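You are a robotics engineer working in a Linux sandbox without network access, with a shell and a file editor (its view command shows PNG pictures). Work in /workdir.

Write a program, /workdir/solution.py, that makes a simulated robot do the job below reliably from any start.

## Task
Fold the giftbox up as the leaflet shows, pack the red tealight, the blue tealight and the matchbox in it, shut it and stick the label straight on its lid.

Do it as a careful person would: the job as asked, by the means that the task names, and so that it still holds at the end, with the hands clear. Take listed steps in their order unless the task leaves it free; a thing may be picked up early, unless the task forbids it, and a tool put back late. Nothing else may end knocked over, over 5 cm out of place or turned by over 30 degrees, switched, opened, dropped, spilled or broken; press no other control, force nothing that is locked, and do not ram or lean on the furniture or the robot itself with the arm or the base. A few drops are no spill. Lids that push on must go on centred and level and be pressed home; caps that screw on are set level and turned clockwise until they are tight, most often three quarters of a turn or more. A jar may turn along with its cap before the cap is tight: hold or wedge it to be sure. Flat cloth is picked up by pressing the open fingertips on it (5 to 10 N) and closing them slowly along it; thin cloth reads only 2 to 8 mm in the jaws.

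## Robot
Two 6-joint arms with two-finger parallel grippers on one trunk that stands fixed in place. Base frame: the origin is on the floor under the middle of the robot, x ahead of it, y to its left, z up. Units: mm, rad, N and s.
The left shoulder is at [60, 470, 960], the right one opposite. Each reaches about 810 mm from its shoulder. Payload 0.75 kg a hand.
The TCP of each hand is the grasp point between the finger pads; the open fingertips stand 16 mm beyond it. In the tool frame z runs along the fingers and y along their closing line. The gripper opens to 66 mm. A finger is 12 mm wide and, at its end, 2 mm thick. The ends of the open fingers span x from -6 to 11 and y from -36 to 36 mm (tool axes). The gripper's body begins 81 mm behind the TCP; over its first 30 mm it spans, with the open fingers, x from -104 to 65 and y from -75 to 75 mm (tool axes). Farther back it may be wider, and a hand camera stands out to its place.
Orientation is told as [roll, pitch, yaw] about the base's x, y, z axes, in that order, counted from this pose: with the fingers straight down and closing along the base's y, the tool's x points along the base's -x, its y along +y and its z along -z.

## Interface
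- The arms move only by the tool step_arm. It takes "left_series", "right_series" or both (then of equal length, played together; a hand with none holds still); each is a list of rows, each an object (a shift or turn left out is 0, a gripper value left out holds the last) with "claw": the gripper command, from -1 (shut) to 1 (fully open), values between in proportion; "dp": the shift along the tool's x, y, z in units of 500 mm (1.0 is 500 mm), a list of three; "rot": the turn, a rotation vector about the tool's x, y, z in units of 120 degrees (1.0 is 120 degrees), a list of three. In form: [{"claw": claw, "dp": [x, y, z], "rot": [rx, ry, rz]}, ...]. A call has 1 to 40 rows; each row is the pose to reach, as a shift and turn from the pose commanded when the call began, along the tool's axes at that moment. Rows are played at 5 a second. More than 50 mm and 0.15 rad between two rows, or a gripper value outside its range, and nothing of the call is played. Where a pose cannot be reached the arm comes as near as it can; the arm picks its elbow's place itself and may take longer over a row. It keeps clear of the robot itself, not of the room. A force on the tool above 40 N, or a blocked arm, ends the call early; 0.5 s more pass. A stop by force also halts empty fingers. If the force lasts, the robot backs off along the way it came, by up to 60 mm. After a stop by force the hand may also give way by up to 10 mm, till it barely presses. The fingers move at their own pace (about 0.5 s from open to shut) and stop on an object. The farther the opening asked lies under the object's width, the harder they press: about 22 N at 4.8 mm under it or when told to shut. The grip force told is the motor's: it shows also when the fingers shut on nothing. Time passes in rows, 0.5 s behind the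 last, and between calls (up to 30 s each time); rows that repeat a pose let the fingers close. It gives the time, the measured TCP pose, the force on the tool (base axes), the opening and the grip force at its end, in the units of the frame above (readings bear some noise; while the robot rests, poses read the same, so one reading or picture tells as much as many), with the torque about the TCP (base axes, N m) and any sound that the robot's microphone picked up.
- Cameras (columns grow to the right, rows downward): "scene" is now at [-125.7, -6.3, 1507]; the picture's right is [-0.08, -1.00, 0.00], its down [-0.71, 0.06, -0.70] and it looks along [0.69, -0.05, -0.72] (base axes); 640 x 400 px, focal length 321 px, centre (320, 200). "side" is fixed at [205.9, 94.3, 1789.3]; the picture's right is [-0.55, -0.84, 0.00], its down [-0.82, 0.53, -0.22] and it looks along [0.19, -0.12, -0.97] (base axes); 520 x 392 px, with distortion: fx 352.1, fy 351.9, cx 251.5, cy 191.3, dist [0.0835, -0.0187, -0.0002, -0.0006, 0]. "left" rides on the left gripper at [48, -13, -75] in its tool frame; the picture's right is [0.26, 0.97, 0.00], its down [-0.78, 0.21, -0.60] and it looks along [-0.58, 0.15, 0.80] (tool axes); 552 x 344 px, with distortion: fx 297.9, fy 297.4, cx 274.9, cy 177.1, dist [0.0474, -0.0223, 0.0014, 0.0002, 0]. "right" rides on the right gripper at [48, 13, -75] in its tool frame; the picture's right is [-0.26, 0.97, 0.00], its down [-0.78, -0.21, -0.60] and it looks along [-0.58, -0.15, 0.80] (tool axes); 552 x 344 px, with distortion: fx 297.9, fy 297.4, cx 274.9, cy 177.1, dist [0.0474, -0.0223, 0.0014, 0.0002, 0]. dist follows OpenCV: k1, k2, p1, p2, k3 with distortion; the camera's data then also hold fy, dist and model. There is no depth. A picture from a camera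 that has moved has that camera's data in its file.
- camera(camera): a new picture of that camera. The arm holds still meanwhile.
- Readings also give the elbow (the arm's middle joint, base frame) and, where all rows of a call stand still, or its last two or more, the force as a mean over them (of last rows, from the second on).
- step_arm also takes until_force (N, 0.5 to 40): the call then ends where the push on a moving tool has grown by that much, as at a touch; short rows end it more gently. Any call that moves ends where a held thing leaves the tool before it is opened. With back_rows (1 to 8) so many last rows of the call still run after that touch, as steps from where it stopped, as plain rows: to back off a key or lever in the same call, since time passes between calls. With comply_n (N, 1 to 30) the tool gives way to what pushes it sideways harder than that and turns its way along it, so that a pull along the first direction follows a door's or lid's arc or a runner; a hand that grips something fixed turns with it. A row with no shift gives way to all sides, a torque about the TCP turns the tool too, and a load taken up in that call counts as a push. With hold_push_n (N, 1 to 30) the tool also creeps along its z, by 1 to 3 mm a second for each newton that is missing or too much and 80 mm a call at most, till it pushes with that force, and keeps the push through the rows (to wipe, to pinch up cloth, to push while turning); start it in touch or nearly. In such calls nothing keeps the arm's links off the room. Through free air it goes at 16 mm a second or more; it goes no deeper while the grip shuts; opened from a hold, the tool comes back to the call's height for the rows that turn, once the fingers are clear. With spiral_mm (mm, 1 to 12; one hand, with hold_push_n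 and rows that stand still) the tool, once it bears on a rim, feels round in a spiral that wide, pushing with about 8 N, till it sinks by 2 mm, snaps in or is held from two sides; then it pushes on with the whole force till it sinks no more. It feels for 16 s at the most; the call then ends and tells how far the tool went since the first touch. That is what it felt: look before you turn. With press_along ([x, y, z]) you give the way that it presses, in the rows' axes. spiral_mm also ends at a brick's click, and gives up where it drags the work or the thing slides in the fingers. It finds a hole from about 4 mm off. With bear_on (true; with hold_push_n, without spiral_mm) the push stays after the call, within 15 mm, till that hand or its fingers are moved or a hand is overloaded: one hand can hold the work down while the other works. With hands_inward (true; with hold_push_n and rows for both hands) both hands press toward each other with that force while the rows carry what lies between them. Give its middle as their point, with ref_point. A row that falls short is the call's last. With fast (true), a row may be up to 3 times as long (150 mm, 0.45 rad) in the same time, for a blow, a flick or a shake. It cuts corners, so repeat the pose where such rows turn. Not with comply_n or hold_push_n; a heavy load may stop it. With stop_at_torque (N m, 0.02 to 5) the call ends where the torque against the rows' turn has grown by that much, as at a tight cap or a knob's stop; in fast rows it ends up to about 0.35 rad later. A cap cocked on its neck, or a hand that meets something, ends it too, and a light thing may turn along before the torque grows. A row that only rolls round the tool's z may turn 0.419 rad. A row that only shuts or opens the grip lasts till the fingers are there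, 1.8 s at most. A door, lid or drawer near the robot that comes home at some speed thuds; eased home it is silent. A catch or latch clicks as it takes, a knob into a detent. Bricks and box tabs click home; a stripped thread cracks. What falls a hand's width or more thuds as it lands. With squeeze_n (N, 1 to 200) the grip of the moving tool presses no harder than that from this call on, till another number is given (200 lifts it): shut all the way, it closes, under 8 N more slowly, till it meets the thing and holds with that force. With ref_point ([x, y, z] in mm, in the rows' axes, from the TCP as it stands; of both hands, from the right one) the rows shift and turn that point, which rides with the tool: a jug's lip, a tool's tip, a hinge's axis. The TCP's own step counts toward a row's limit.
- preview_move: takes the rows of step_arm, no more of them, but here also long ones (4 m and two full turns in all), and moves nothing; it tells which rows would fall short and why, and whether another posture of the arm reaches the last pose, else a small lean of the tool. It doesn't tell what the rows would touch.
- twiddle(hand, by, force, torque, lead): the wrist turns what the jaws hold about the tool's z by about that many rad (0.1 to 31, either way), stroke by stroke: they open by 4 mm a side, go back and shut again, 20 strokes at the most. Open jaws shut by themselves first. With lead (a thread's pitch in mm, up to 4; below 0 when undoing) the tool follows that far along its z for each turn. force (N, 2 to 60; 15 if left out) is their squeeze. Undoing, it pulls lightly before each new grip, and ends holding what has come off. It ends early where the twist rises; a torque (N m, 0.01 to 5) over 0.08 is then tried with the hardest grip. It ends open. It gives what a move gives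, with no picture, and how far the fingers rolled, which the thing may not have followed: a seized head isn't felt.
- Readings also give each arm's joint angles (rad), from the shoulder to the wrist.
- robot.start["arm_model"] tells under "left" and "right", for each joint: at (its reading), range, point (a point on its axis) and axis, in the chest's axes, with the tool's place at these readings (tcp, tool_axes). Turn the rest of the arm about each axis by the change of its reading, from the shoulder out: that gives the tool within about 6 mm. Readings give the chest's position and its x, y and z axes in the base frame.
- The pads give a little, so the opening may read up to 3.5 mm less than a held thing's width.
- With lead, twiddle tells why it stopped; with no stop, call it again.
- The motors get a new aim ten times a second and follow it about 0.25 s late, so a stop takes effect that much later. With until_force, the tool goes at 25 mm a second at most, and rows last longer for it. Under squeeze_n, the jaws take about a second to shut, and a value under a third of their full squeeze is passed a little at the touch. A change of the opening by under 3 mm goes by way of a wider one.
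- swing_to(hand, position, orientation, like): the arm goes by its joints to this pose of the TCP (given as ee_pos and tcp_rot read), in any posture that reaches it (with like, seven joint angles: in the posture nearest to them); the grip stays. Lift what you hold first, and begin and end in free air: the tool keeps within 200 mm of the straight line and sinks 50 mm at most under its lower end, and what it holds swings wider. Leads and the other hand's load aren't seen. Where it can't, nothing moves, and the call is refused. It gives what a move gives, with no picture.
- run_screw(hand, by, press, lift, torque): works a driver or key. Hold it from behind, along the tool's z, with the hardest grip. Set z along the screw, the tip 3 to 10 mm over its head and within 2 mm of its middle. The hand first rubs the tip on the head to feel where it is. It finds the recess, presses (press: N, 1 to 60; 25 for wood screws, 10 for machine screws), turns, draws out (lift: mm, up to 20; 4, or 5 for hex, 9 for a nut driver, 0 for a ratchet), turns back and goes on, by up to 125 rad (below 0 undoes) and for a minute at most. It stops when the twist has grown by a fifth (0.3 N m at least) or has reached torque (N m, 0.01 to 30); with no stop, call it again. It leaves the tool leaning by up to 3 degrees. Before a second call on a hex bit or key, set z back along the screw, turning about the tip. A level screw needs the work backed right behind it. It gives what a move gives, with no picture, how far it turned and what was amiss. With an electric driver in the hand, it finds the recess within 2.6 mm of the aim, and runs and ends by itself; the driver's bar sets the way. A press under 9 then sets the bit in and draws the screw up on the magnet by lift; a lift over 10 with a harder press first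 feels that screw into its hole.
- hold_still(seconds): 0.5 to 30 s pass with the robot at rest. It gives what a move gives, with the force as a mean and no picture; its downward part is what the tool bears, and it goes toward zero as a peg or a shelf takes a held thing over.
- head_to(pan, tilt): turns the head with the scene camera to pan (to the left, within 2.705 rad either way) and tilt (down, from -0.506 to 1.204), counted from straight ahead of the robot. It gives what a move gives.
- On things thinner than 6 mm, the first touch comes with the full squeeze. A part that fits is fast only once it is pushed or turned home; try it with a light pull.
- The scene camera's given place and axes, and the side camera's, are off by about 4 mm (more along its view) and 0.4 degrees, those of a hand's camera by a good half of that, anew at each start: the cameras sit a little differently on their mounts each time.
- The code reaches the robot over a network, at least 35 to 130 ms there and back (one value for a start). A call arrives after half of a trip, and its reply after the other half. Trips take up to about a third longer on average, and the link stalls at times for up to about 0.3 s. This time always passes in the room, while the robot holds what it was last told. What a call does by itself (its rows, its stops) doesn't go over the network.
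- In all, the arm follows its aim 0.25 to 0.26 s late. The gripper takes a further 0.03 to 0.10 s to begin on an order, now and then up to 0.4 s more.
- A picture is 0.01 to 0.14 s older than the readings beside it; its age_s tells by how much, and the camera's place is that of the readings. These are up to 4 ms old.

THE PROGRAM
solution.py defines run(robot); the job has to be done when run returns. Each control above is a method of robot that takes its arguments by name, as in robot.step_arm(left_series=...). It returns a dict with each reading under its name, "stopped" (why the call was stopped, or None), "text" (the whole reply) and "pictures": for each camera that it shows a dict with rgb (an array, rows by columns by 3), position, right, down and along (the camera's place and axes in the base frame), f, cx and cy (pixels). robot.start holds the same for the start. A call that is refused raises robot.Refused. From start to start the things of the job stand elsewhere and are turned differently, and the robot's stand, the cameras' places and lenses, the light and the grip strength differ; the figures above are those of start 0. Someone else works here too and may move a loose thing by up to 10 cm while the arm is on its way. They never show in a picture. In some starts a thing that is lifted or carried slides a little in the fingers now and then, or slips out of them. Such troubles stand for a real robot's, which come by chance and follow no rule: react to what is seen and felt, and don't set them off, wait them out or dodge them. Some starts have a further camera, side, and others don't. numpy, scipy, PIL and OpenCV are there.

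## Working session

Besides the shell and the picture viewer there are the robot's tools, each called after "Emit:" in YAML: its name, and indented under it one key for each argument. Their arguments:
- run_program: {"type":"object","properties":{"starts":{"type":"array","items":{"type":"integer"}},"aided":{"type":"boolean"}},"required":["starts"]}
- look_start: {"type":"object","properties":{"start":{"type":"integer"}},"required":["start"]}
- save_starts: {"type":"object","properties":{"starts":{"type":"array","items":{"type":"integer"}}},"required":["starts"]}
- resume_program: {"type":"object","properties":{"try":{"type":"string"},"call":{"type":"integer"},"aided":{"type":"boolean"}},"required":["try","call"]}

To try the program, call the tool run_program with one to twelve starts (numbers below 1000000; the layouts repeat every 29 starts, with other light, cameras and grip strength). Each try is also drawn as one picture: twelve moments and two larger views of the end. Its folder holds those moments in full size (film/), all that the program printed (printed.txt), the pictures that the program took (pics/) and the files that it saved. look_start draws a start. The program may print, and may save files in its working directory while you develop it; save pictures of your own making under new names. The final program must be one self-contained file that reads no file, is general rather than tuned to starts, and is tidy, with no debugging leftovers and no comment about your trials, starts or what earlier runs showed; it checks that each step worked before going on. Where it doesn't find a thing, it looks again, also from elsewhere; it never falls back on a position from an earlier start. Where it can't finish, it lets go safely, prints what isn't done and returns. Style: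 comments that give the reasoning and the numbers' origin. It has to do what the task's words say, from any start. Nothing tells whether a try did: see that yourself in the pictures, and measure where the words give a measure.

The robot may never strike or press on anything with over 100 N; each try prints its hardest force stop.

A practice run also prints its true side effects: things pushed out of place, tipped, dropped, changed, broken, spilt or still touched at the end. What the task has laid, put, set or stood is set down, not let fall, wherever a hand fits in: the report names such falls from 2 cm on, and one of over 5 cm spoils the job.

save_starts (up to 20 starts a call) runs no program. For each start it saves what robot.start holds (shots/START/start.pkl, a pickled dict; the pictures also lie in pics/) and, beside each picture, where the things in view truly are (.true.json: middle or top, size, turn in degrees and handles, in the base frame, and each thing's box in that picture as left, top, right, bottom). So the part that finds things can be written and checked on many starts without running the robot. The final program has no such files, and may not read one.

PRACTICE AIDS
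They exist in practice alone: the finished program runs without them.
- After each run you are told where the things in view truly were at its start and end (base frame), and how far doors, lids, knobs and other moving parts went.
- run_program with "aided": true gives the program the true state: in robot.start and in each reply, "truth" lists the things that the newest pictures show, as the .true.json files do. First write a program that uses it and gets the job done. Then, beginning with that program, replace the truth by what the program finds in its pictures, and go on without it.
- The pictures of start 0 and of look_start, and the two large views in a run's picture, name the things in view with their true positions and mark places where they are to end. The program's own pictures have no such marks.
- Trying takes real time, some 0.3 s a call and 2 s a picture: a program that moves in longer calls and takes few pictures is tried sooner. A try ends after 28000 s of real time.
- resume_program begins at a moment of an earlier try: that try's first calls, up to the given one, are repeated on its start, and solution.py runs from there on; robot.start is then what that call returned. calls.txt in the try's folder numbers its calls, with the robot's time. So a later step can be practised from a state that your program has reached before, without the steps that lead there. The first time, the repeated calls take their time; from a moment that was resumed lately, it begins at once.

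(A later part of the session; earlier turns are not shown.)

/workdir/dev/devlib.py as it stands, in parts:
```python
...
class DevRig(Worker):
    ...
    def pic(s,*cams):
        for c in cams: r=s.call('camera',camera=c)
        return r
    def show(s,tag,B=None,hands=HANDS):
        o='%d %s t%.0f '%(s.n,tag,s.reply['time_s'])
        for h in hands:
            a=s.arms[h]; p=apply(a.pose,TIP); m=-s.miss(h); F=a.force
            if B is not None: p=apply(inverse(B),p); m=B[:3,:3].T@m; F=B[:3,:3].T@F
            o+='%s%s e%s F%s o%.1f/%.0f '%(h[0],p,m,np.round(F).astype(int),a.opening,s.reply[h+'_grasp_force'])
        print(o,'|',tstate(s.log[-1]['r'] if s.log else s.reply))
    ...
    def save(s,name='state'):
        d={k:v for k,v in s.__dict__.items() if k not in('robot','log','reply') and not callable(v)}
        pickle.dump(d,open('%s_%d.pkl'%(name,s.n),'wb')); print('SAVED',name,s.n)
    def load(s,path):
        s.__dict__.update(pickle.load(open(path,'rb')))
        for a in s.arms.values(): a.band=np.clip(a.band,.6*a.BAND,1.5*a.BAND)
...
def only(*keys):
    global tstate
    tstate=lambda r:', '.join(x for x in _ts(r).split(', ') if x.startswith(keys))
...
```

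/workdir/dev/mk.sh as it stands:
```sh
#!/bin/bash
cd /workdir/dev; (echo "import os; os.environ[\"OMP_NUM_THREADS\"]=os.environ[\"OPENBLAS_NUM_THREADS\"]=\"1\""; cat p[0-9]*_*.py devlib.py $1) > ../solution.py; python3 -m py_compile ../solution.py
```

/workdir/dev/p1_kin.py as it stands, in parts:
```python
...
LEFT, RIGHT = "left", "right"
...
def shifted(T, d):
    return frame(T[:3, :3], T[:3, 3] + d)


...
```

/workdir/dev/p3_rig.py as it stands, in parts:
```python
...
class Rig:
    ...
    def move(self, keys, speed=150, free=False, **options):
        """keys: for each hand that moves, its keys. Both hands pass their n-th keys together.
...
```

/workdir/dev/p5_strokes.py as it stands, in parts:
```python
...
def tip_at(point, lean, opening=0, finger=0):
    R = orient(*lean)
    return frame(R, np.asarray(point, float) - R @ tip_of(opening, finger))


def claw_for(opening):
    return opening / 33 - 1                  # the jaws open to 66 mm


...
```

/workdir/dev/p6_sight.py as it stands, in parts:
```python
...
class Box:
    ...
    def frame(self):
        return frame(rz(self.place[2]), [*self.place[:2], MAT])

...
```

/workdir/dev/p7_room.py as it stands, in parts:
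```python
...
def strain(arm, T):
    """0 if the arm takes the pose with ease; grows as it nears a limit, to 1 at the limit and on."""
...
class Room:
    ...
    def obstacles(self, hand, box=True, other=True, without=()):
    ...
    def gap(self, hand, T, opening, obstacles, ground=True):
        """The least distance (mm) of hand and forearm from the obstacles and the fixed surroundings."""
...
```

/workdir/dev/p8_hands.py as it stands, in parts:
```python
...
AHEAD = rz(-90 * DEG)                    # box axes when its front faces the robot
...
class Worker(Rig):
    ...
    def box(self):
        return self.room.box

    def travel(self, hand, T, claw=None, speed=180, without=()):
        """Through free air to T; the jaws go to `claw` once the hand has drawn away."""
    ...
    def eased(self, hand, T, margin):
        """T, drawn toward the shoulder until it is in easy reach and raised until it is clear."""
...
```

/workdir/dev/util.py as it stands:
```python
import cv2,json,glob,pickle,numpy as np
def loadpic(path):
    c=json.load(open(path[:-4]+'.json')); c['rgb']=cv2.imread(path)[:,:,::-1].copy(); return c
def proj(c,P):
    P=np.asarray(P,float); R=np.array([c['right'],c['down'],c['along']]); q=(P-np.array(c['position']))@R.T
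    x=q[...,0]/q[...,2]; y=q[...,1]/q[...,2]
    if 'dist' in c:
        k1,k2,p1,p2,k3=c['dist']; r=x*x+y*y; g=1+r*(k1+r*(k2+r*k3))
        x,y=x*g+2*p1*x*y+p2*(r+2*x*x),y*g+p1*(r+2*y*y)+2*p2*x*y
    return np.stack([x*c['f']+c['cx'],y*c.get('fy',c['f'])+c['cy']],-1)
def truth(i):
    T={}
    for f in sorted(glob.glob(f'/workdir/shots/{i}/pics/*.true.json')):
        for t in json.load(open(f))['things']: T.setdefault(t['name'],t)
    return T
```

```bash
cd /workdir; ls runs/051_start13 runs/051_start13/pics runs/045_start13 runs/044_start13; cat runs/044_start13/printed.txt | cut -c1-230 | tail -22; cat runs/045_start13/printed.txt | cut -c1-230 | tail
```

```text
runs/044_start13:
calls.txt
film
film.png
pics
printed.txt
solution.py
state_228.pkl
state_237.pkl
state_240.pkl
view_237.pkl
view_240.pkl

runs/045_start13:
calls.txt
film
film.png
pics
printed.txt
solution.py
view_246.pkl

runs/051_start13:
calls.txt
film
film.png
pics
printed.txt
solution.py
state_255.pkl
state_265.pkl
state_275.pkl
state_284.pkl
state_287.pkl
view_284.pkl
view_287.pkl

runs/051_start13/pics:
337_left.json
337_left.png
340_scene.json
340_scene.png
[-0.  -2.6  0.9 -0.1 -1.6 -0.2] [0.7 0.9 0.7 1.3 1.2 0.8]
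[-0.2 -2.2  2.7 -0.1 -1.5 -3.2] [1.1 1.  0.8 1.2 1.2 0.7]
223 hover t490 r[208.1  -2.5  44.5] e[ 0.8  0.1 -1.8] F[ 3 -4  2] o56  | Rfear 87, Rin 6.2, Rout 18, Rwall top 49, b 82, box [395  40 749] -91 t0, f 85
224 push 0.3 t491 r[172.   -2.2  61.5] e[ 2.7  0.4 -1.5] F[ 4 -4  0] o56  | Rbear 81, Rfear 87, Rin 8.9, Rout 37, Rwall top 62, box [395  40 749] -91 t0, f 85
225 push 0.6 t492 r[139.6  -1.   60.9] e[ 2.9  1.7 -1. ] F[ 5 -2  1] o56  | Rbear 81, Rfear 87, Rin 12, Rout 54, Rwall top 74, box [395  40 749] -91 t0, f 85
226 push 0.8 t493 r[118.   -0.5  51.3] e[0.3 2.1 0.2] F[ 5 -3  2] o56  | Rbear 85, Rfear 87, Rin 12, Rout 70, Rwall top 81, box [395  40 749] -91 t0, f 85
227 push 1.0 t494 r[109.9  -0.7  42.5] e[-1.6  1.9  3.6] F[ 5 -3  2] o56  | Rbear 92, Rfear 87, Rin 13, Rout 76, Rwall top 87, box [395  40 749] -91 t0, f 85
228 close t495 r[104.4  -0.4  41.9] e[ 2.5 -0.5 -1.8] F[ 8 -5  3] o35  | Rbear 96, Rfear 95, Rin 15, Rout 91, Rwall top 81, box [395  40 749] -91 t0, f 85
SAVED state 228
229 down 105 t496 r[104.4   1.6  36.9] e[ 2.2  1.  -0.1] F[ 7 -4  5] o34  | Rbear 99, Rfear 108, Rin 24, Rout 92, Rwall top 84, box [395  40 749] -91 t0, f 85
230 down 120 t498 r[107.8   1.6  30.2] e[ 4.4  0.1 -2. ] F[10 -6  5] o23  | Rbear 91, Rfear 92, Rin 55, Rout 91, Rwall top 86, box [396  41 749] -90 t0, f 84
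231 down 135 t500 r[105.9   3.4  28. ] e[0.8 1.  0.5] F[ 6 -3  3] o27  | Rbear 92, Rfear 93, Rin 50, Rout 91, Rwall top 87, box [396  41 749] -90 t0
232 down 150 t502 r[107.9   3.6  22.2] e[ 0.7  0.3 -0.7] F[ 8 -3  4] o20  | Rbear 91, Rfear 90, Rin 66, Rout 90, Rwall top 88, box [396  41 749] -90 t0
233 down 165 t504 r[109.3   3.5  18.1] e[-0.7 -0.5 -0.2] F[ 7 -4  3] o16  | Rbear 90, Rfear 90, Rin 74, Rout 90, Rwall top 90, box [396  41 749] -90 t0
234 down 173 t505 r[110.3   3.6  18.2] e[-1.6 -0.6  2.4] F[ 7 -4  6] o14  | Rbear 89, Rfear 89, Rin 79, Rout 89, Rwall top 88, box [396  41 749] -90 t0
235 down 180 t507 r[112.4   4.   15.9] e[-1.3 -0.3  2.2] F[ 7 -3  4] o9  | Rbear 90, Rfear 90, Rin 104, Rout 90, Rwall top 72, box [396  41 749] -90 t0
      close {'floor': (9, 0)}
236 squeeze t508 r[112.4   4.   15.9] e[-1.3 -0.3  2.1] F[ 4 -3  5] o8  | Rbear 90, Rfear 90, Rin 104, Rout 90, Rwall top 72, box [396  41 749] -90 t0
SAVED state 237
238 open t510 r[112.7   3.6  12.9] e[-1.1 -0.8 -0.9] F[ 4 -3  2] o20  | Rbear 89, Rfear 89, Rin 95, Rout 89, Rwall top 74, box [396  41 749] -90 t0, f 84
240 up t511 r[111.5 -20.6  82.6] e[-2.3  0.1 -1.2] F[-5  4 -2] o20  | Rbear 81, Rfear 87, Rin 58, Rout 52, Rwall top 51, box [396  41 749] -90 t0, f 84
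SAVED state 240
238 held t510 r[113.9   2.7  14.2] e[ 0.1 -1.7  0.5] F[-3  0  0] o5.4/33  | Rfear 89, Rin 97, Rout 89, Rwall top 83
239 open t512 r[117.    5.9  14.9] e[4.  1.6 1.2] F[0 0 0] o14.3/0  | Rfear 89, Rin 96, Rout 89, Rwall top 83
240 low t514 r[116.3   6.6  17.8] e[2.5 2.2 7.4] F[ 4 -2  1] o16.0/0  | Rfear 89, Rin 96, Rout 89, Rwall top 83
241 push t515 r[114.8   7.4  17.9] e[-0.5  3.   7.5] F[0 0 1] o12.8/0  | Rfear 89, Rin 96, Rout 89, Rwall top 83
242 push t516 r[114.9   6.9  17.5] e[-1.4  2.6  7.2] F[-2  2  0] o10.5/0  | Rfear 89, Rin 96, Rout 89, Rwall top 83
243 push t518 r[120.6   2.6  11.9] e[ 2.3 -1.8  1.6] F[-4  2  0] o10.5/1  | Rfear 89, Rin 95, Rout 89, Rwall top 85
244 sq t519 r[120.    2.7  12.7] e[ 4.1 -1.7  2.6] F[ 6 -3  1] o5.5/33  | Rfear 90, Rin 96, Rout 90, Rwall top 85
245 open t521 r[114.1   5.5  17.2] e[2.1 1.1 5.5] F[-6  3 -3] o20.2/0  | Rfear 89, Rin 95, Rout 89, Rwall top 84
```

View /workdir/start0/pics/000_scene.png

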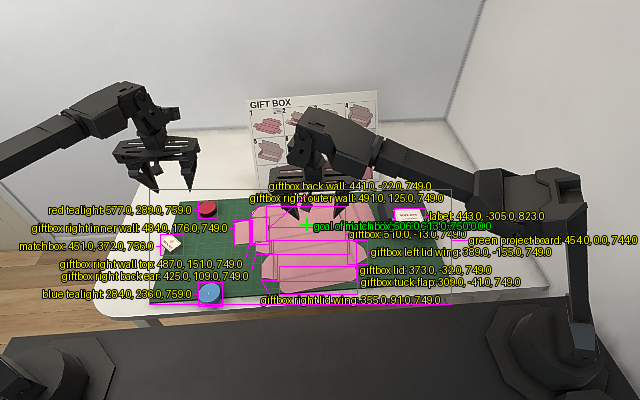

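```bash
cd /workdir; tail -12 runs/051_start13/calls.txt | cut -c1-200; head -3 runs/051_start13/calls.txt | cut -c1-200; cat dev/lay.py; cat dev/plan.py
```

```text
276 578.2 s step_arm
277 580.4 s step_arm
278 582.2 s step_arm
279 584.9 s step_arm
280 586.7 s step_arm
281 588.1 s step_arm
282 589.4 s step_arm
283 593.0 s step_arm
284 593.1 s camera
285 594.5 s step_arm
286 595.6 s step_arm
287 595.7 s camera
1 0.8 s step_arm
2 1.6 s swing_to
3 3.2 s step_arm
from util import *
np.set_printoptions(linewidth=200,suppress=True,precision=0)
import os
print('L  box            board(base)        feeder(base)       label(base)        items(box frame)')
for i in range(29):
    T=truth(i); b=T['giftbox']; c=np.array(b['centre'][:2]); a=np.radians(b['yaw']); R=np.array([[np.cos(a),np.sin(a)],[-np.sin(a),np.cos(a)]])
    f=lambda k:('%4d %4d %4d'%(*T[k]['centre'][:2],T[k]['yaw'])) if k in T else '      ?       '
    g=lambda k:('%4d %4d%s'%(*(R@(np.array(T[k]['centre'][:2])-c)),'t' if T[k]['tilt'] else ' ')) if k in T else '    ?     '
    fk=[k for k in T if 'feeder' in k or 'dispens' in k]
    print('%2d'%i,f('giftbox'),'|',f('green project board'),'|',f(fk[0]) if fk else '      ?       ','|',f('label'),'|',g('red tealight'),g('blue tealight'),g('matchbox'))
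# offline orientation search at the working poses, right hand / right side only (mirror for left)
from lib import *
WP=[frame(AHEAD,(x,y,MAT)) for x,y in((385,-75),(385,90))]
ARM={h:Arm(h) for h in HANDS}
def env(fx=300,px=-205): return np.vstack([shell((-330,330),(px-30,px+10),(25,85),20),shell((fx,fx+120),(-70,165),(0,76),14)]).astype(np.float32)
ENV=env()
def armcost(h,T): return sum(strain(ARM[h],W@T) for W in WP)
def cloud(angles,skip=()): 
    P=panel_poses(angles); return {n:apply(P[n],PANEL_POINTS[n]).astype(np.float32) for n in P if n not in skip}
def gaps(h,T,o,C,name=None,finger=0,extra=None):
    out={}; R=T[:3,:3].astype(np.float32); t=T[:3,3].astype(np.float32)
    for n,p in list(C.items())+[('env',ENV)]+([('other',extra)] if extra is not None else []):
        p=(p-t)@R; p=p[(np.abs(p-[-20,0,-100])<[115,100,140]).all(1)]
        if not len(p): continue
        d=body_distance(h,p).min()
        if n!=name: d=min(d,finger_distance(p,o).min()+(2 if n not in('env','other') else -4))
        elif finger: d=min(d,FINGER.distance(p*[1,-finger,1]-[0,o/2,0]).min()+2)
        out[n]=d-1
    c=apply(T,np.vstack([b.corners for b in BODY[h]])); out['mat']=(c[:,2]-np.where(abs(c[:,0])>250,15,0)).min()-4
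    return out
def pen(g,m=9): return sum(max(0,m-d)**2/10 for d in g.values())
def fmt(g,m=7): return ' '.join('%s:%.0f'%(n if isinstance(n,str) else n[0]+'LR'[n[1]>0],d) for n,d in g.items() if d<m)
def pins(h,tips,states,on='floor',extra=None,top=3,o=0,spins=range(-60,240,30)):
    CS=[cloud(a) if isinstance(a,dict) and not any(isinstance(v,np.ndarray) for v in a.values()) else a for a in states]
    C={n:np.vstack([c[n] for c in CS]) for n in CS[0]}; s=MIRROR[h]
    for tip in tips:
        best=[]
        for x in [(a,b,k) for a in range(-10,51,10) for b in range(-40,41,10) if np.hypot(a,b)<=52 for k in spins]:
            T=tip_at((*tip,4)[:3],mirrored(x,s)); a=armcost(h,T)
            if a>.6: continue
            g=gaps(h,T,o,C,on,0,extra); best.append((pen(g,14)+5*a+(np.hypot(*x[:2])/35)**2,x,fmt(g,13)))
        best.sort(key=lambda b:b[0]); print(tip,[('%.1f'%c,x,g) for c,x,g in best[:top]])
def stroke(h,name,spot,states,modes=((0,0),),extra=None,w=3,side=-1,step=15,spins=range(-75,241,30),more=None,m=9):
    s=MIRROR[h]; S=[(a,panel_poses(a)[name],cloud(a),spot[i] if isinstance(spot,list) else spot) for i,a in enumerate(states)]
    X=np.array([(a,b,k) for a in range(-60,61,step) for b in range(-60,61,step) if np.hypot(a,b)<=62 for k in spins],float)
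    def cost(x,st,o,f):
        T=touch(st[1],name,st[3],mirrored(x,s),o,f*s,side); a=armcost(h,T)
        if a>3: return 500+a,T,{},a,0
        g=gaps(h,T,o,st[2],name,f*s,extra); t=side*(apply(inverse(st[1]),apply(T,tip_of(o,f*s)))[2]-1)-1
        return pen(g,m)+6*a+max(0,t-TT)*TW+(np.hypot(*x[:2])/50)**2+(more(x,T,st) if more else 0),T,g,a,t
    Q=Rotation.from_matrix([orient(*x) for x in X]).as_quat(); D=2*np.arccos(np.clip(abs(Q@Q.T),0,1)); D=np.maximum(D,abs(X[:,2]-X[:,2:])*DEG*.8)
    for o,f in modes:
        C=[np.array([cost(x,st,o,f)[0] for x in X]) for st in S]; J=C[0]; back=[]
        for c in C[1:]: M=J[:,None]+w*D**2; back.append(M.argmin(0)); J=M.min(0)+c
        k=[J.argmin()]
        for b in back[::-1]: k.append(b[k[-1]])
        xs=X[k[::-1]].copy(); rng=np.random.default_rng(0)
        loc=lambda i,x:cost(x,S[i],o,f)[0]+w*sum(np.sum(turn_of(orient(*x).T@orient(*xs[j]))**2) for j in(i-1,i+1) if 0<=j<len(xs))
        for it in range(5):
            for i in range(len(xs)):
                b=loc(i,xs[i])
                for _ in range(15):
                    x=xs[i]+rng.normal(size=3)*7/(1+it*.6); c=loc(i,x)
                    if c<b: b=c; xs[i]=x
        print('mode',o,f,'J %.1f'%J.min())
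        for x,st in zip(xs,S):
            c,T,g,a,t=cost(x,st,o,f); print('  ',st[0].get(name),tuple(np.round(x).astype(int).tolist()),'c%.1f arm%.1f t%.0f'%(c,a,t),fmt(g))
def other(h,T,o=0): return apply(T,hand_shell(h,o)).astype(np.float32)
TT,TW=0,1.
def merged(states):
    CS=[cloud(a) for a in states]; return {n:np.unique(np.vstack([c[n] for c in CS]).round(0),axis=0).astype(np.float32) for n in CS[0]}
def gaps2(h,T,o,C,touching=(),finger=0,extra=None,env=None):
    """(body gaps, finger gaps)"""
    out={}; R=T[:3,:3].astype(np.float32); t=T[:3,3].astype(np.float32)
    for n,p in list(C.items())+[('env',ENV if env is None else env)]+([('other',extra)] if extra is not None else []):
        p=(p-t)@R; p=p[(np.abs(p-[-20,0,-100])<[115,100,140]).all(1)]
        if not len(p): continue
        hi=p[p[:,2]<-50]
        d=body_distance(h,hi).min() if len(hi) else 40
        if n not in touching:
            f=FINGER.distance(np.c_[p[:,0],abs(p[:,1])-o/2,p[:,2]].astype(np.float32)); d=min(d,(f+np.interp(p[:,2],[-60,0],[2,8])*(n not in('env','other'))).min())
        elif finger: d=min(d,FINGER.distance(p*[1,-finger,1]-[0,o/2,0]).min()+7)
        out[n]=d-1
    c=apply(T,np.vstack([b.corners for b in BODY[h]])); out['mat']=(c[:,2]-np.where(abs(c[:,0])>250,22,0)).min()
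    return out
def optimise(h,stations,knots,init=None,extra=None,m=15,w=3,iters=6,env=None,spins=range(-75,241,30),seed=0,lean=50,quiet=False):
    """stations: list of (a, pose(lean)->T, opening, finger, cloud, touching, more)"""
    s=MIRROR[h]; A=np.array([st[0] for st in stations]); knots=np.array(knots,float); rng=np.random.default_rng(seed)
    def cost(x,st,full=False):
        T=st[1](mirrored(x,s)); a=armcost(h,T)
        if a>3 and not full: return 200+10*a
        g=gaps2(h,T,st[2],st[4],st[5],st[3]*s,extra,env); c=pen(g,m)+6*a+(np.hypot(*x[:2])/lean)**2+(st[6](x,T) if len(st)>6 and st[6] else 0)
        return (c,g,a) if full else c
    if init is None:
        X=np.array([(a,b,k) for a in range(-45,61,15) for b in range(-45,46,15) if np.hypot(a,b)<=62 for k in spins],float)
        Q=Rotation.from_matrix([orient(*x) for x in X]).as_quat(); D=2*np.arccos(np.clip(abs(Q@Q.T),0,1)); D=np.maximum(D,abs(X[:,2]-X[:,2:])*DEG*.8)
        C=[np.array([cost(x,stations[abs(A-k).argmin()]) for x in X]) for k in knots]; J=C[0]; back=[]
        for c in C[1:]: M=J[:,None]+3*w*D**2; back.append(M.argmin(0)); J=M.min(0)+c
        k=[J.argmin()]
        for b in back[::-1]: k.append(b[k[-1]])
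        xs=X[k[::-1]].copy()
    else: xs=np.array([lean_at(init,k) for k in knots])
    at=lambda xs,a:np.array([np.interp(a,knots,c) for c in xs.T])
    def part(xs,i):
        lo,hi=knots[max(i-1,0)],knots[min(i+1,len(knots)-1)]
        return sum(cost(at(xs,st[0]),st) for st in stations if (lo<st[0] or i==0) and (st[0]<hi or i==len(knots)-1))*len(knots)/len(A)+w*sum(np.sum(turn_of(orient(*xs[j]).T@orient(*xs[j+1]))**2) for j in range(len(xs)-1))
    for it in range(iters):
        for i in range(len(xs)):
            b=part(xs,i)
            for _ in range(14):
                y=xs.copy(); y[i]+=rng.normal(size=3)*[1,1,1.8]*6/(1+it*.5); c=part(y,i)
                if c<b: b=c; xs=y
    xs=xs.round(); R=[cost(at(xs,st[0]),st,True) for st in stations]; table={int(k):tuple(int(v) for v in x) for k,x in zip(knots,xs)}
    worst={}
    for st,(c,g,a) in zip(stations,R):
        for n,d in g.items():
            if d<worst.get(n,(m-2,))[0]: worst[n]=(d,st[0])
    print('cost %.1f arm %.1f'%(np.mean([r[0] for r in R]),max(r[2] for r in R)),table,' '.join('%s:%.0f@%.0f'%(n if isinstance(n,str) else n[0]+'LR'[n[1]>0],*v) for n,v in worst.items()))
    return table
def stroke_stations(h,crease,panel,spot,angles,base,vary=({},),o=0,f=0,side=-1,tw=.3,tt=6):
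    out=[]; s=MIRROR[h]
    for a in angles:
        st={**base,crease:a}; P=panel_poses(st)[panel]
        def more(x,T,P=P): return tw*max(0,side*(apply(inverse(P),apply(T,tip_of(o,f*s)))[2]-1)-1-tt)
        out.append((a,lambda x,P=P:touch(P,panel,spot,x,o,f*s,side),o,f,merged([{**st,**(v(a) if callable(v) else v)} for v in vary]),(panel,),more))
    return out
```

```bash
cd /workdir/dev; cat > e39.py <<'E'
def run(robot):
    g=DevRig(robot); g.load('/workdir/runs/051_start13/state_284.pkl'); B=g.box.frame
    F=lambda x,y,z:B[:3,:3]@np.array([x,y,z],float)
    only('box','Lin','Lout','Lwall','f ','b ')
    a=g.arms[LEFT]; T=a.goal
    g.show('start',B)
    g.move({LEFT:[(T,-1)]*8},squeeze_n=10); g.show('sq10',B)
    for k,f in((1,8),(2,14),(3,20),(4,26),(5,30)):
        g.move({LEFT:[(shifted(T,F(0,0,-k)),-1,F(0,0,-f))]*4}); g.show('down %d'%f,B,[LEFT])
    g.move({LEFT:[(shifted(T,F(0,0,-3)),-1)]*10},squeeze_n=200); g.show('sq',B)
    g.move({LEFT:[(g.arms[LEFT].goal,claw_for(20))]*6}); g.show('open',B,[LEFT])
    g.move({LEFT:[shifted(T,F(0,-25,70))]}); g.pic('scene'); g.show('up',B,[LEFT]); g.save()
E
./mk.sh e39.py
```

```text
(no output)
```

Emit:
resume_program:
  try: "051_start13"
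  call: 284
  aided: true

```text
start 13: the program ran to its end; ended at 607 s after 10 calls; force stops 0; side effects: giftbox is still touched; picture: runs/052_start13/film.png
truly, at the start (base frame, mm): giftbox middle [386.0, -19.0, 749.0], turned -90.0 degrees; red tealight middle [321.0, 325.0, 759.0], turned -3.0 degrees; giftbox inside top [390.0, -19.0, 750.0], turned -90.0 degrees; blue tealight middle [585.0, 296.0, 759.0], turned 100.0 degrees; matchbox middle [468.0, 309.0, 756.0], turned -104.0 degrees; label middle [441.0, -324.0, 823.0], turned -90.0 degrees; giftbox front wall middle [317.0, -19.0, 749.0], turned to 0.0 degrees (shut 90.0, open 0.0); giftbox right front ear middle [319.0, -152.0, 749.0], turned to -0.0 degrees (shut 90.0, open 0.0); giftbox right outer wall middle [387.0, -159.0, 749.0], turned to 0.0 degrees (shut 90.0, open 0.0); giftbox left inner wall middle [386.0, 171.0, 749.0], turned to -0.0 degrees (shut 90.0, open 0.0); giftbox right wall top middle [387.0, -185.0, 749.0], turned to -0.0 degrees (shut 90.0, open 0.0); giftbox left wall top middle [386.0, 146.0, 749.0], turned to -0.0 degrees (shut 90.0, open 0.0); giftbox right inner wall middle [387.0, -210.0, 749.0], turned to -0.0 degrees (shut 90.0, open 0.0); giftbox left outer wall middle [386.0, 120.0, 749.0], turned to 0.0 degrees (shut 90.0, open 0.0); giftbox back wall middle [456.0, -19.0, 749.0], turned to -0.0 degrees (shut 90.0, open 0.0); giftbox right back ear middle [454.0, -152.0, 749.0], turned to 0.0 degrees (shut 90.0, open 0.0)
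truly, at the end (base frame, mm): giftbox middle [396.0, 41.0, 749.0], turned -89.0 degrees; red tealight middle [322.0, 325.0, 759.0], turned -3.0 degrees; giftbox inside top [400.0, 41.0, 750.0], turned -89.0 degrees; blue tealight middle [586.0, 297.0, 759.0], turned 100.0 degrees; matchbox middle [469.0, 309.0, 756.0], turned -104.0 degrees; label middle [442.0, -324.0, 823.0], turned -90.0 degrees; giftbox right inner wall middle [398.0, -70.0, 774.0], turned to 95.5 degrees (shut 90.0, open 0.0); giftbox right outer wall middle [399.0, -75.0, 773.0], turned to 89.3 degrees (shut 90.0, open 0.0); giftbox left inner wall middle [394.0, 163.0, 797.0], turned to 76.9 degrees (shut 90.0, open 0.0); giftbox right wall top middle [399.0, -73.0, 796.0], turned to 83.6 degrees (shut 90.0, open 0.0); green project board middle [452.0, -19.0, 744.0], turned -90.0 degrees; giftbox left front ear middle [365.0, 154.0, 773.0], turned to 89.2 degrees (shut 90.0, open 0.0); giftbox left wall top middle [394.0, 185.0, 789.0], turned to 35.6 degrees (shut 90.0, open 0.0); giftbox left outer wall middle [394.0, 171.0, 768.0], turned to 52.5 degrees (shut 90.0, open 0.0); giftbox left lid wing middle [451.0, 166.0, 842.0], turned to 2.9 degrees (shut 90.0, open 0.0); giftbox front wall middle [348.0, 40.0, 772.0], turned to 83.7 degrees (shut 90.0, open 0.0)
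truly, parts that move: giftbox front wall turns from 90 (shut) to 0 (open) degrees: 0 at the start, 0 to 84.2 on the way, 83.7 at the end; giftbox right front ear turns from 90 (shut) to 0 (open) degrees: -0 at the start, -0 to 89.3 on the way, 89.3 at the end; giftbox right outer wall turns from 90 (shut) to 0 (open) degrees: 0 at the start, 0 to 89.3 on the way, 89.3 at the end; giftbox left inner wall turns from 90 (shut) to 0 (open) degrees: -0 at the start, -0 to 135.4 on the way, 76.9 at the end; giftbox right wall top turns from 90 (shut) to 0 (open) degrees: -0 at the start, -0 to 83.6 on the way, 83.6 at the end; giftbox left wall top turns from 90 (shut) to 0 (open) degrees: -0 at the start, -1.9 to 66 on the way, 35.6 at the end; giftbox right inner wall turns from 90 (shut) to 0 (open) degrees: -0 at the start, -0 to 95.5 on the way, 95.5 at the end; giftbox left outer wall turns from 90 (shut) to 0 (open) degrees: 0 at the start, 0 to 91.7 on the way, 52.5 at the end
284 start t592 l[-114.8    5.5   17.2] e[-0.8 -0.2  0. ] F[1 1 0] o5.0/33 r[72.9 10.6  6.2] e[-2.1  2.6  2.2] F[ 2 -1  1] o0.0/24  | Lin 126, Lout 90, Lwall top 54, box [399  39 749] -90 t0, f 84
285 sq10 t594 l[-114.3    8.1   13.1] e[-0.3  2.4 -4.1] F[-6 -3  9] o5.5/12 r[73.2 10.   5.9] e[-1.8  2.   1.9] F[-1  0  0] o0.1/24  | Lin 125, Lout 90, Lwall top 55, box [399  39 749] -90 t0, f 84
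286 down 8 t596 l[-114.3    8.2   13. ] e[-0.3  2.6 -3.2] F[-1  1 10] o5.5/11  | Lin 124, Lout 90, Lwall top 55, box [399  39 749] -90 t0, f 84
287 down 14 t597 l[-114.3    8.3   12.9] e[-0.3  2.6 -2.3] F[-1  0 14] o5.5/11  | Lin 124, Lout 90, Lwall top 55, box [399  39 749] -90 t0, f 84
288 down 20 t598 l[-114.4    8.4   12.5] e[-0.4  2.7 -1.7] F[-1 -1 17] o5.6/12  | Lin 124, Lout 90, Lwall top 56, box [399  39 749] -90 t0, f 84
289 down 26 t600 l[-114.7    7.4    7.4] e[-0.7  1.8 -5.8] F[ 0  1 16] o5.9/10  | Lin 123, Lout 90, Lwall top 57, box [399  39 749] -90 t0, f 84
290 down 30 t601 l[-114.4    7.5    6.2] e[-0.4  1.8 -6. ] F[ 2  2 17] o5.8/10  | Lin 114, Lout 90, Lwall top 66, box [399  39 749] -90 t0, f 84
291 sq t604 l[-114.3    7.     6.4] e[-0.3  1.3 -7.8] F[1 1 1] o5.1/33 r[73.1  9.9  5.9] e[-1.9  1.9  1.9] F[0 0 1] o0.1/24  | Lin 114, Lout 90, Lwall top 66, box [399  39 749] -90 t0, f 84
292 open t606 l[-114.5    6.1    6.6] e[-0.5  0.4 -7.6] F[1 1 0] o20.2/0  | Lin 111, Lout 89, Lwall top 60, box [399  39 749] -90 t0, f 84
294 up t607 l[-111.1  -18.7   73.2] e[  3.    0.6 -14.1] F[ 4  2 -2] o20.1/0  | Lin 77, Lout 52, Lwall top 36, box [396  41 749] -89 t0
SAVED state 294
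```

```bash
cd /workdir/dev; cat > e39.py <<'E'
def run(robot):
    g=DevRig(robot); g.load('/workdir/runs/051_start13/state_284.pkl'); B=g.box.frame
    F=lambda x,y,z:B[:3,:3]@np.array([x,y,z],float)
    only('box','Lin','Lout','Lwall','f ','b ')
    a=g.arms[LEFT]; T=a.goal
    for sq in(18,22):
        g.move({LEFT:[(T,claw_for(11))]*5}); g.move({LEFT:[shifted(T,F(0,0,16))]},speed=30); g.show('high',B,[LEFT])
        g.move({LEFT:[(g.arms[LEFT].goal,-1)]*10},squeeze_n=sq); g.show('sq',B,[LEFT])
        for k in(12,8,4,0):
            g.move({LEFT:[(shifted(T,F(0,0,k)),-1,F(0,0,-1.3*sq))]*4}); g.show('down %d'%k,B,[LEFT])
        g.move({LEFT:[(g.arms[LEFT].goal,-1)]*10},squeeze_n=200); g.show('sq',B,[LEFT])
    g.move({LEFT:[(g.arms[LEFT].goal,claw_for(20))]*6}); g.show('open',B,[LEFT])
    g.move({LEFT:[shifted(T,F(0,-25,70))]}); g.pic('scene'); g.show('up',B,[LEFT]); g.save()
E
./mk.sh e39.py
```

```text
(no output)
```

Emit:
resume_program:
  try: "051_start13"
  call: 284
  aided: true

```text
start 13: the program ran to its end; ended at 626 s after 19 calls; force stops 0; side effects: giftbox is still touched; picture: runs/053_start13/film.png
truly, at the start (base frame, mm): giftbox middle [386.0, -19.0, 749.0], turned -90.0 degrees; red tealight middle [321.0, 325.0, 759.0], turned -3.0 degrees; giftbox inside top [390.0, -19.0, 750.0], turned -90.0 degrees; blue tealight middle [585.0, 296.0, 759.0], turned 100.0 degrees; matchbox middle [468.0, 309.0, 756.0], turned -104.0 degrees; label middle [441.0, -324.0, 823.0], turned -90.0 degrees; giftbox front wall middle [317.0, -19.0, 749.0], turned to 0.0 degrees (shut 90.0, open 0.0); giftbox right front ear middle [319.0, -152.0, 749.0], turned to -0.0 degrees (shut 90.0, open 0.0); giftbox right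 outer wall middle [387.0, -159.0, 749.0], turned to 0.0 degrees (shut 90.0, open 0.0); giftbox left inner wall middle [386.0, 171.0, 749.0], turned to -0.0 degrees (shut 90.0, open 0.0); giftbox right wall top middle [387.0, -185.0, 749.0], turned to -0.0 degrees (shut 90.0, open 0.0); giftbox left wall top middle [386.0, 146.0, 749.0], turned to -0.0 degrees (shut 90.0, open 0.0); giftbox right inner wall middle [387.0, -210.0, 749.0], turned to -0.0 degrees (shut 90.0, open 0.0); giftbox left outer wall middle [386.0, 120.0, 749.0], turned to 0.0 degrees (shut 90.0, open 0.0); giftbox back wall middle [456.0, -19.0, 749.0], turned to -0.0 degrees (shut 90.0, open 0.0); giftbox right back ear middle [454.0, -152.0, 749.0], turned to 0.0 degrees (shut 90.0, open 0.0)
truly, at the end (base frame, mm): giftbox middle [397.0, 42.0, 749.0], turned -89.0 degrees; red tealight middle [322.0, 325.0, 759.0], turned -3.0 degrees; giftbox inside top [401.0, 42.0, 750.0], turned -89.0 degrees; blue tealight middle [586.0, 296.0, 759.0], turned 100.0 degrees; matchbox middle [469.0, 309.0, 756.0], turned -104.0 degrees; label middle [442.0, -324.0, 823.0], turned -90.0 degrees; giftbox right inner wall middle [398.0, -69.0, 774.0], turned to 95.5 degrees (shut 90.0, open 0.0); giftbox right outer wall middle [399.0, -74.0, 773.0], turned to 89.3 degrees (shut 90.0, open 0.0); giftbox right wall top middle [399.0, -72.0, 796.0], turned to 83.6 degrees (shut 90.0, open 0.0); giftbox left inner wall middle [394.0, 165.0, 798.0], turned to 76.8 degrees (shut 90.0, open 0.0); green project board middle [453.0, -19.0, 744.0], turned -90.0 degrees; giftbox left front ear middle [366.0, 155.0, 773.0], turned to 89.2 degrees (shut 90.0, open 0.0); giftbox left wall top middle [394.0, 186.0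, 789.0], turned to 31.8 degrees (shut 90.0, open 0.0); giftbox left outer wall middle [394.0, 172.0, 768.0], turned to 52.5 degrees (shut 90.0, open 0.0); giftbox left lid wing middle [452.0, 167.0, 842.0], turned to 2.9 degrees (shut 90.0, open 0.0); giftbox front wall middle [348.0, 41.0, 772.0], turned to 83.8 degrees (shut 90.0, open 0.0)
truly, parts that move: giftbox front wall turns from 90 (shut) to 0 (open) degrees: 0 at the start, 0 to 83.8 on the way, 83.8 at the end; giftbox right front ear turns from 90 (shut) to 0 (open) degrees: -0 at the start, -0 to -0 on the way, -0 at the end; giftbox right outer wall turns from 90 (shut) to 0 (open) degrees: 0 at the start, 0 to 89.3 on the way, 89.3 at the end; giftbox left inner wall turns from 90 (shut) to 0 (open) degrees: -0 at the start, -0 to 127.5 on the way, 76.8 at the end; giftbox right wall top turns from 90 (shut) to 0 (open) degrees: -0 at the start, -0 to 83.6 on the way, 83.6 at the end; giftbox left wall top turns from 90 (shut) to 0 (open) degrees: -0 at the start, -0 to 57.4 on the way, 31.8 at the end; giftbox right inner wall turns from 90 (shut) to 0 (open) degrees: -0 at the start, -0 to 95.5 on the way, 95.5 at the end; giftbox left outer wall turns from 90 (shut) to 0 (open) degrees: 0 at the start, 0 to 90.5 on the way, 52.5 at the end
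286 high t595 l[-114.2    2.3   20.2] e[ -0.2  -3.4 -13. ] F[ 1  1 -3] o11.3/0  | Lin 128, Lout 90, Lwall top 45, b 82, box [398  40 749] -90 t0, f 84
287 sq t598 l[-114.9    3.7   21. ] e[ -0.9  -1.9 -12.2] F[3 2 0] o5.3/17  | Lin 126, Lout 90, Lwall top 53, b 82, box [398  40 749] -90 t0, f 84
288 down 12 t599 l[-115.3    3.1   20. ] e[-1.3 -2.5 -9.3] F[ 0  0 10] o5.3/18  | Lin 125, Lout 90, Lwall top 54, box [398  40 749] -90 t0, f 84
289 down 8 t600 l[-115.2    3.4   19.7] e[-1.2 -2.3 -5.5] F[-3 -4 19] o5.3/18  | Lin 125, Lout 90, Lwall top 55, box [398  40 749] -90 t0, f 84
290 down 4 t602 l[-115.3    4.    19.1] e[-1.3 -1.7 -2.2] F[-4 -6 24] o5.3/17  | Lin 124, Lout 90, Lwall top 56, box [398  40 749] -90 t0, f 84
291 down 0 t603 l[-115.     4.6   17.6] e[-1.  -1.1  0.4] F[-6 -7 26] o5.3/18  | Lin 124, Lout 90, Lwall top 56, b 82, box [399  40 749] -90 t0, f 84
292 sq t606 l[-114.7    4.8   17.6] e[-0.7 -0.9  0.4] F[-4 -5 12] o5.0/33  | Lin 124, Lout 90, Lwall top 56, b 82, box [399  40 749] -90 t0, f 84
294 high t612 l[-115.6    3.1   20.3] e[ -1.6  -2.6 -12.9] F[2 1 0] o11.2/1  | Lin 125, Lout 90, Lwall top 46, box [398  43 750] -90 t0, f 84
295 sq t614 l[-117.1    4.4   20.7] e[ -3.   -1.2 -12.5] F[3 3 0] o5.1/20  | Lin 126, Lout 90, Lwall top 53, box [399  42 750] -90 t0, f 84
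296 down 12 t616 l[-117.6    2.9   18.8] e[ -3.6  -2.8 -10.4] F[ 1  0 15] o5.1/20  | Lin 125, Lout 90, Lwall top 54, box [398  42 749] -90 t0, f 84
297 down 8 t617 l[-117.6    3.1   18.7] e[-3.6 -2.5 -6.5] F[-2 -4 22] o5.1/20  | Lin 124, Lout 90, Lwall top 55, box [398  42 749] -90 t0, f 84
298 down 4 t619 l[-117.4    3.4   18.5] e[-3.4 -2.2 -2.7] F[-4 -6 26] o5.2/20  | Lin 124, Lout 90, Lwall top 56, box [398  42 749] -90 t0, f 84
299 down 0 t620 l[-117.3    4.3   15. ] e[-3.3 -1.4 -2.2] F[-7 -7 32] o5.4/21  | Lin 122, Lout 90, Lwall top 57, b 82, box [398  42 749] -90 t0, f 84
300 sq t623 l[-116.2    5.3   15.2] e[-2.2 -0.4 -2. ] F[-4 -4  7] o4.9/33  | Lin 122, Lout 90, Lwall top 57, b 82, box [399  41 749] -90 t0, f 84
301 open t625 l[-114.9    4.9   13.8] e[-0.9 -0.7 -3.4] F[-3 -3  2] o20.3/0  | Lin 119, Lout 90, Lwall top 48, b 82, box [399  41 749] -90 t0, f 84
303 up t626 l[-113.5  -20.    74.9] e[  0.5  -0.6 -12.3] F[ 4  3 -3] o20.1/0  | Lin 77, Lout 52, Lwall top 32, box [397  42 749] -89 t0, f 84
SAVED state 303
```

```bash
cd /workdir; cat runs/053_start13/printed.txt | cut -c1-200
```

```text
286 high t595 l[-114.2    2.3   20.2] e[ -0.2  -3.4 -13. ] F[ 1  1 -3] o11.3/0  | Lin 128, Lout 90, Lwall top 45, b 82, box [398  40 749] -90 t0, f 84
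287 sq t598 l[-114.9    3.7   21. ] e[ -0.9  -1.9 -12.2] F[3 2 0] o5.3/17  | Lin 126, Lout 90, Lwall top 53, b 82, box [398  40 749] -90 t0, f 84
288 down 12 t599 l[-115.3    3.1   20. ] e[-1.3 -2.5 -9.3] F[ 0  0 10] o5.3/18  | Lin 125, Lout 90, Lwall top 54, box [398  40 749] -90 t0, f 84
289 down 8 t600 l[-115.2    3.4   19.7] e[-1.2 -2.3 -5.5] F[-3 -4 19] o5.3/18  | Lin 125, Lout 90, Lwall top 55, box [398  40 749] -90 t0, f 84
290 down 4 t602 l[-115.3    4.    19.1] e[-1.3 -1.7 -2.2] F[-4 -6 24] o5.3/17  | Lin 124, Lout 90, Lwall top 56, box [398  40 749] -90 t0, f 84
291 down 0 t603 l[-115.     4.6   17.6] e[-1.  -1.1  0.4] F[-6 -7 26] o5.3/18  | Lin 124, Lout 90, Lwall top 56, b 82, box [399  40 749] -90 t0, f 84
292 sq t606 l[-114.7    4.8   17.6] e[-0.7 -0.9  0.4] F[-4 -5 12] o5.0/33  | Lin 124, Lout 90, Lwall top 56, b 82, box [399  40 749] -90 t0, f 84
294 high t612 l[-115.6    3.1   20.3] e[ -1.6  -2.6 -12.9] F[2 1 0] o11.2/1  | Lin 125, Lout 90, Lwall top 46, box [398  43 750] -90 t0, f 84
295 sq t614 l[-117.1    4.4   20.7] e[ -3.   -1.2 -12.5] F[3 3 0] o5.1/20  | Lin 126, Lout 90, Lwall top 53, box [399  42 750] -90 t0, f 84
296 down 12 t616 l[-117.6    2.9   18.8] e[ -3.6  -2.8 -10.4] F[ 1  0 15] o5.1/20  | Lin 125, Lout 90, Lwall top 54, box [398  42 749] -90 t0, f 84
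297 down 8 t617 l[-117.6    3.1   18.7] e[-3.6 -2.5 -6.5] F[-2 -4 22] o5.1/20  | Lin 124, Lout 90, Lwall top 55, box [398  42 749] -90 t0, f 84
298 down 4 t619 l[-117.4    3.4   18.5] e[-3.4 -2.2 -2.7] F[-4 -6 26] o5.2/20  | Lin 124, Lout 90, Lwall top 56, box [398  42 749] -90 t0, f 84
299 down 0 t620 l[-117.3    4.3   15. ] e[-3.3 -1.4 -2.2] F[-7 -7 32] o5.4/21  | Lin 122, Lout 90, Lwall top 57, b 82, box [398  42 749] -90 t0, f 84
300 sq t623 l[-116.2    5.3   15.2] e[-2.2 -0.4 -2. ] F[-4 -4  7] o4.9/33  | Lin 122, Lout 90, Lwall top 57, b 82, box [399  41 749] -90 t0, f 84
301 open t625 l[-114.9    4.9   13.8] e[-0.9 -0.7 -3.4] F[-3 -3  2] o20.3/0  | Lin 119, Lout 90, Lwall top 48, b 82, box [399  41 749] -90 t0, f 84
303 up t626 l[-113.5  -20.    74.9] e[  0.5  -0.6 -12.3] F[ 4  3 -3] o20.1/0  | Lin 77, Lout 52, Lwall top 32, box [397  42 749] -89 t0, f 84
SAVED state 303
```

```bash
cd /workdir; cd dev; python3 lay.py; python3 - <<'E'
import pickle
from util import *
T=truth(13)
for k in T:
    if 'label' in k or 'feeder' in k or 'goal' in k: print(k,T[k])
E
cat lib.py
```

```text
L  box            board(base)        feeder(base)       label(base)        items(box frame)
 0  510  -13   98 |  454    0  -90 |       ?        |  443 -305  -90 |  289 -108   278  189   389    4 
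 1  323   53  -96 |       ?        |       ?        |  396 -327  -90 | -306    6  -221  123  -268  206 
 2  333  -27  -90 |  398  -27  -90 |       ?        |  386 -332  -90 | -315   67  -257  214  -225   87 
 3  334  -14  -90 |  399  -14  -90 |       ?        |  387 -319  -90 | -308   99  -316  185  -223  102 
 4  339  -50  -90 |       ?        |       ?        |  393 -355  -90 | -369  185  -257   95  -194  214 
 5  437   17  -91 |       ?        |       ?        |  487 -289  -91 | -381  188  -209  189  -357  -15 
 6  289    0  -90 |  354    0  -90 |       ?        |  343 -305  -90 | -352   85  -350  229  -219  188 
 7  289 -100  -90 |  354 -100  -90 |  395 -405  -90 |  343 -405  -90 | -375  181  -213  206  -213  118 
 8  389 -100  -90 |  454 -100  -90 |       ?        |  443 -405  -90 | -287  -91  -364  218  -230  102 
 9  339  -50  -90 |  404  -50  -90 |       ?        |  393 -355  -90 | -335   94  -246  175  -368   23 
10  339  -50  -90 |       ?        |       ?        |  393 -355  -90 | -368  141  -315  243t -350   -7 
11  335  -98  -90 |  400  -97  -90 |       ?        |  391 -403  -90 | -309  -23  -306   91  -380  -29 
12  390   16  -90 |  455   17  -90 |       ?        |  444 -288  -90 | -298 -103  -211  208  -378   59 
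13  386  -19  -90 |       ?        |       ?        |  441 -324  -90 | -344  -64  -315  199  -328   82 
14  287   65 -105 |  354    0  -90 |       ?        |  343 -305  -90 | -328  169t -313   79  -272    0 
15  385  -52  -90 |       ?        |       ?        |  441 -356  -90 | -362   -8  -328  204  -287   72 
16  320  -92 -102 |  404  -50  -90 |       ?        |  393 -355  -90 | -412  -45  -450  123  -264  132 
17  386  -76  -90 |  451  -75  -90 |  494 -380  -90 |  442 -380  -90 | -345    9  -215  -95  -206   96 
18  389  -50  -90 |       ?        |       ?        |  443 -355  -90 | -273  256t -304   45  -219   78 
19  387  -24  -90 |  452  -24  -90 |       ?        |  442 -329  -90 | -343  -18  -306  197  -258  -43 
20  389    0  -90 |       ?        |       ?        |  443 -305  -90 | -319  -11  -211  215  -383  166 
21  334   14  -90 |  399   14  -90 |       ?        |  388 -291  -90 | -381   57  -311  239  -263   -8 
22  385  -64  -90 |       ?        |       ?        |  438 -369  -90 | -348   72  -350  205  -319  -54 
23  386  -73  -89 |  451  -72  -89 |       ?        |  445 -378  -89 | -197  170  -383   40  -280  210 
24  392  -21  -90 |       ?        |       ?        |  487 -288  -90 | -410  175  -283  171  -268  -41 
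25  332 -121  -90 |  397 -121  -90 |  438 -426  -90 |  386 -426  -90 | -331  216  -296  -34  -205  212 
26  382   11  -89 |  447   12  -89 |  493 -292  -89 |  441 -293  -89 | -355  139  -253  152  -341  -37 
27  368  -37  -90 |       ?        |       ?        |  443 -355  -90 | -335  -23  -232  154  -333   98 
28  289    0  -90 |  354    0  -90 |       ?        |  343 -305  -90 | -377  166  -277  250t -208   99 
label {'name': 'label', 'centre': [441.0, -324.0, 823.0], 'size': [75.0, 62.0, 0.0], 'yaw': -90.0, 'tilt': 0, 'foot_top_z': [823.0, 824.0]}
import glob,os
for _f in sorted(glob.glob('/workdir/dev/p[0-9]*_*.py'))+['/workdir/dev/devlib.py']: exec(compile(open(_f).read(),_f,'exec'))
def draw(scenes,out='/workdir/pics/a.png',views=((0,0),(90,0),(0,90)),S=1.0,size=(380,300),centre=(0,30,90)):
    """scenes: list of (angles,[(hand,T,opening)],extra convex list). views: (azimuth,elevation)"""
    cols=[]
    for sc in scenes:
        angles,hands=sc[:2]; extra=sc[2] if len(sc)>2 else []
        row=[]
        for az,el in views:
            V=rx((el-90)*DEG)@rz(-az*DEG)   # x right, y up, z toward viewer
            im=np.full((size[1],size[0],3),255,np.uint8); polys=[]
            for n,T in panel_poses(angles).items():
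                P=apply(T,np.c_[np.array(PANELS[n][3],float),np.ones(len(PANELS[n][3]))]); polys.append((P,(200,170,255),False))
            for h,T,o in hands:
                f=FINGER.corners+[0,o/2,0]
                for c in [f,f*[1,-1,1]]+[b.corners for b in BODY[h]]: polys.append((apply(T,c),(150,150,150) if h==LEFT else (200,140,90),True))
            for c in extra: polys.append((c,(120,200,120),True))
            for P,col,hull in sorted(polys,key=lambda p:(p[0].mean(0)@V[2])):
                q=((P-centre)@V.T)[:,:2]*[S,-S]+np.array(size)/2; q=np.round(q*8).astype(np.int32)
                if hull: q=cv2.convexHull(q)
                ov=im.copy(); cv2.fillPoly(ov,[q],col,shift=3); im=cv2.addWeighted(ov,.55,im,.45,0); cv2.polylines(im,[q],True,(40,40,40),1,cv2.LINE_AA,3)
            cv2.rectangle(im,(0,0),(size[0]-1,size[1]-1),(0,0,0)); row.append(im)
        cols.append(np.hstack(row))
    cv2.imwrite(out,np.vstack(cols))
def loadview(path,latest=None):
    d=pickle.load(open(path,'rb')); 
    if d['cam'] in HANDS:
        arm=d['arms'][d['cam']]
        if latest is not None: arm.error=latest['arms'][d['cam']].error
        d['view']=hand_view(arm,d['pic'])
    else:
        G=camera_pose(d['pic']); e=d['head']; d['view']=View(d['pic'],lambda:G@frame(turn(e[:3]),e[3:]))
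    return d
def offline(start=4,state=None):
    class Fake: pass
    f=Fake(); f.start=pickle.load(open('/workdir/shots/%d/start.pkl'%start,'rb')); g=DevRig(f)
    if state: g.load(state)
    return g
```

```bash
cd /workdir/dev; cat > e40.py <<'E'
def run(robot):
    g=DevRig(robot); g.load('/workdir/runs/027_start13/state_42.pkl')
    L=frame(AHEAD,(441,-324,823))
    for p,lean in(((0,-10,60),(0,0,180)),((0,-60,20),(0,-35,180)),((-50,-50,10),(-35,-20,200)),((60,-50,0),(55,-15,90)),((0,20,50),(0,25,0)),((70,-40,-25),(60,-10,90))):
        T=L@tip_at(p,lean); print(p,strain(g.arms[RIGHT],T),g.room.gap(RIGHT,T,66,g.room.obstacles(RIGHT)))
        g.travel(RIGHT,g.eased(RIGHT,T,8),1); g.pic('right')
    g.pic('scene'); g.save()
E
./mk.sh e40.py
```

```text
(no output)
```

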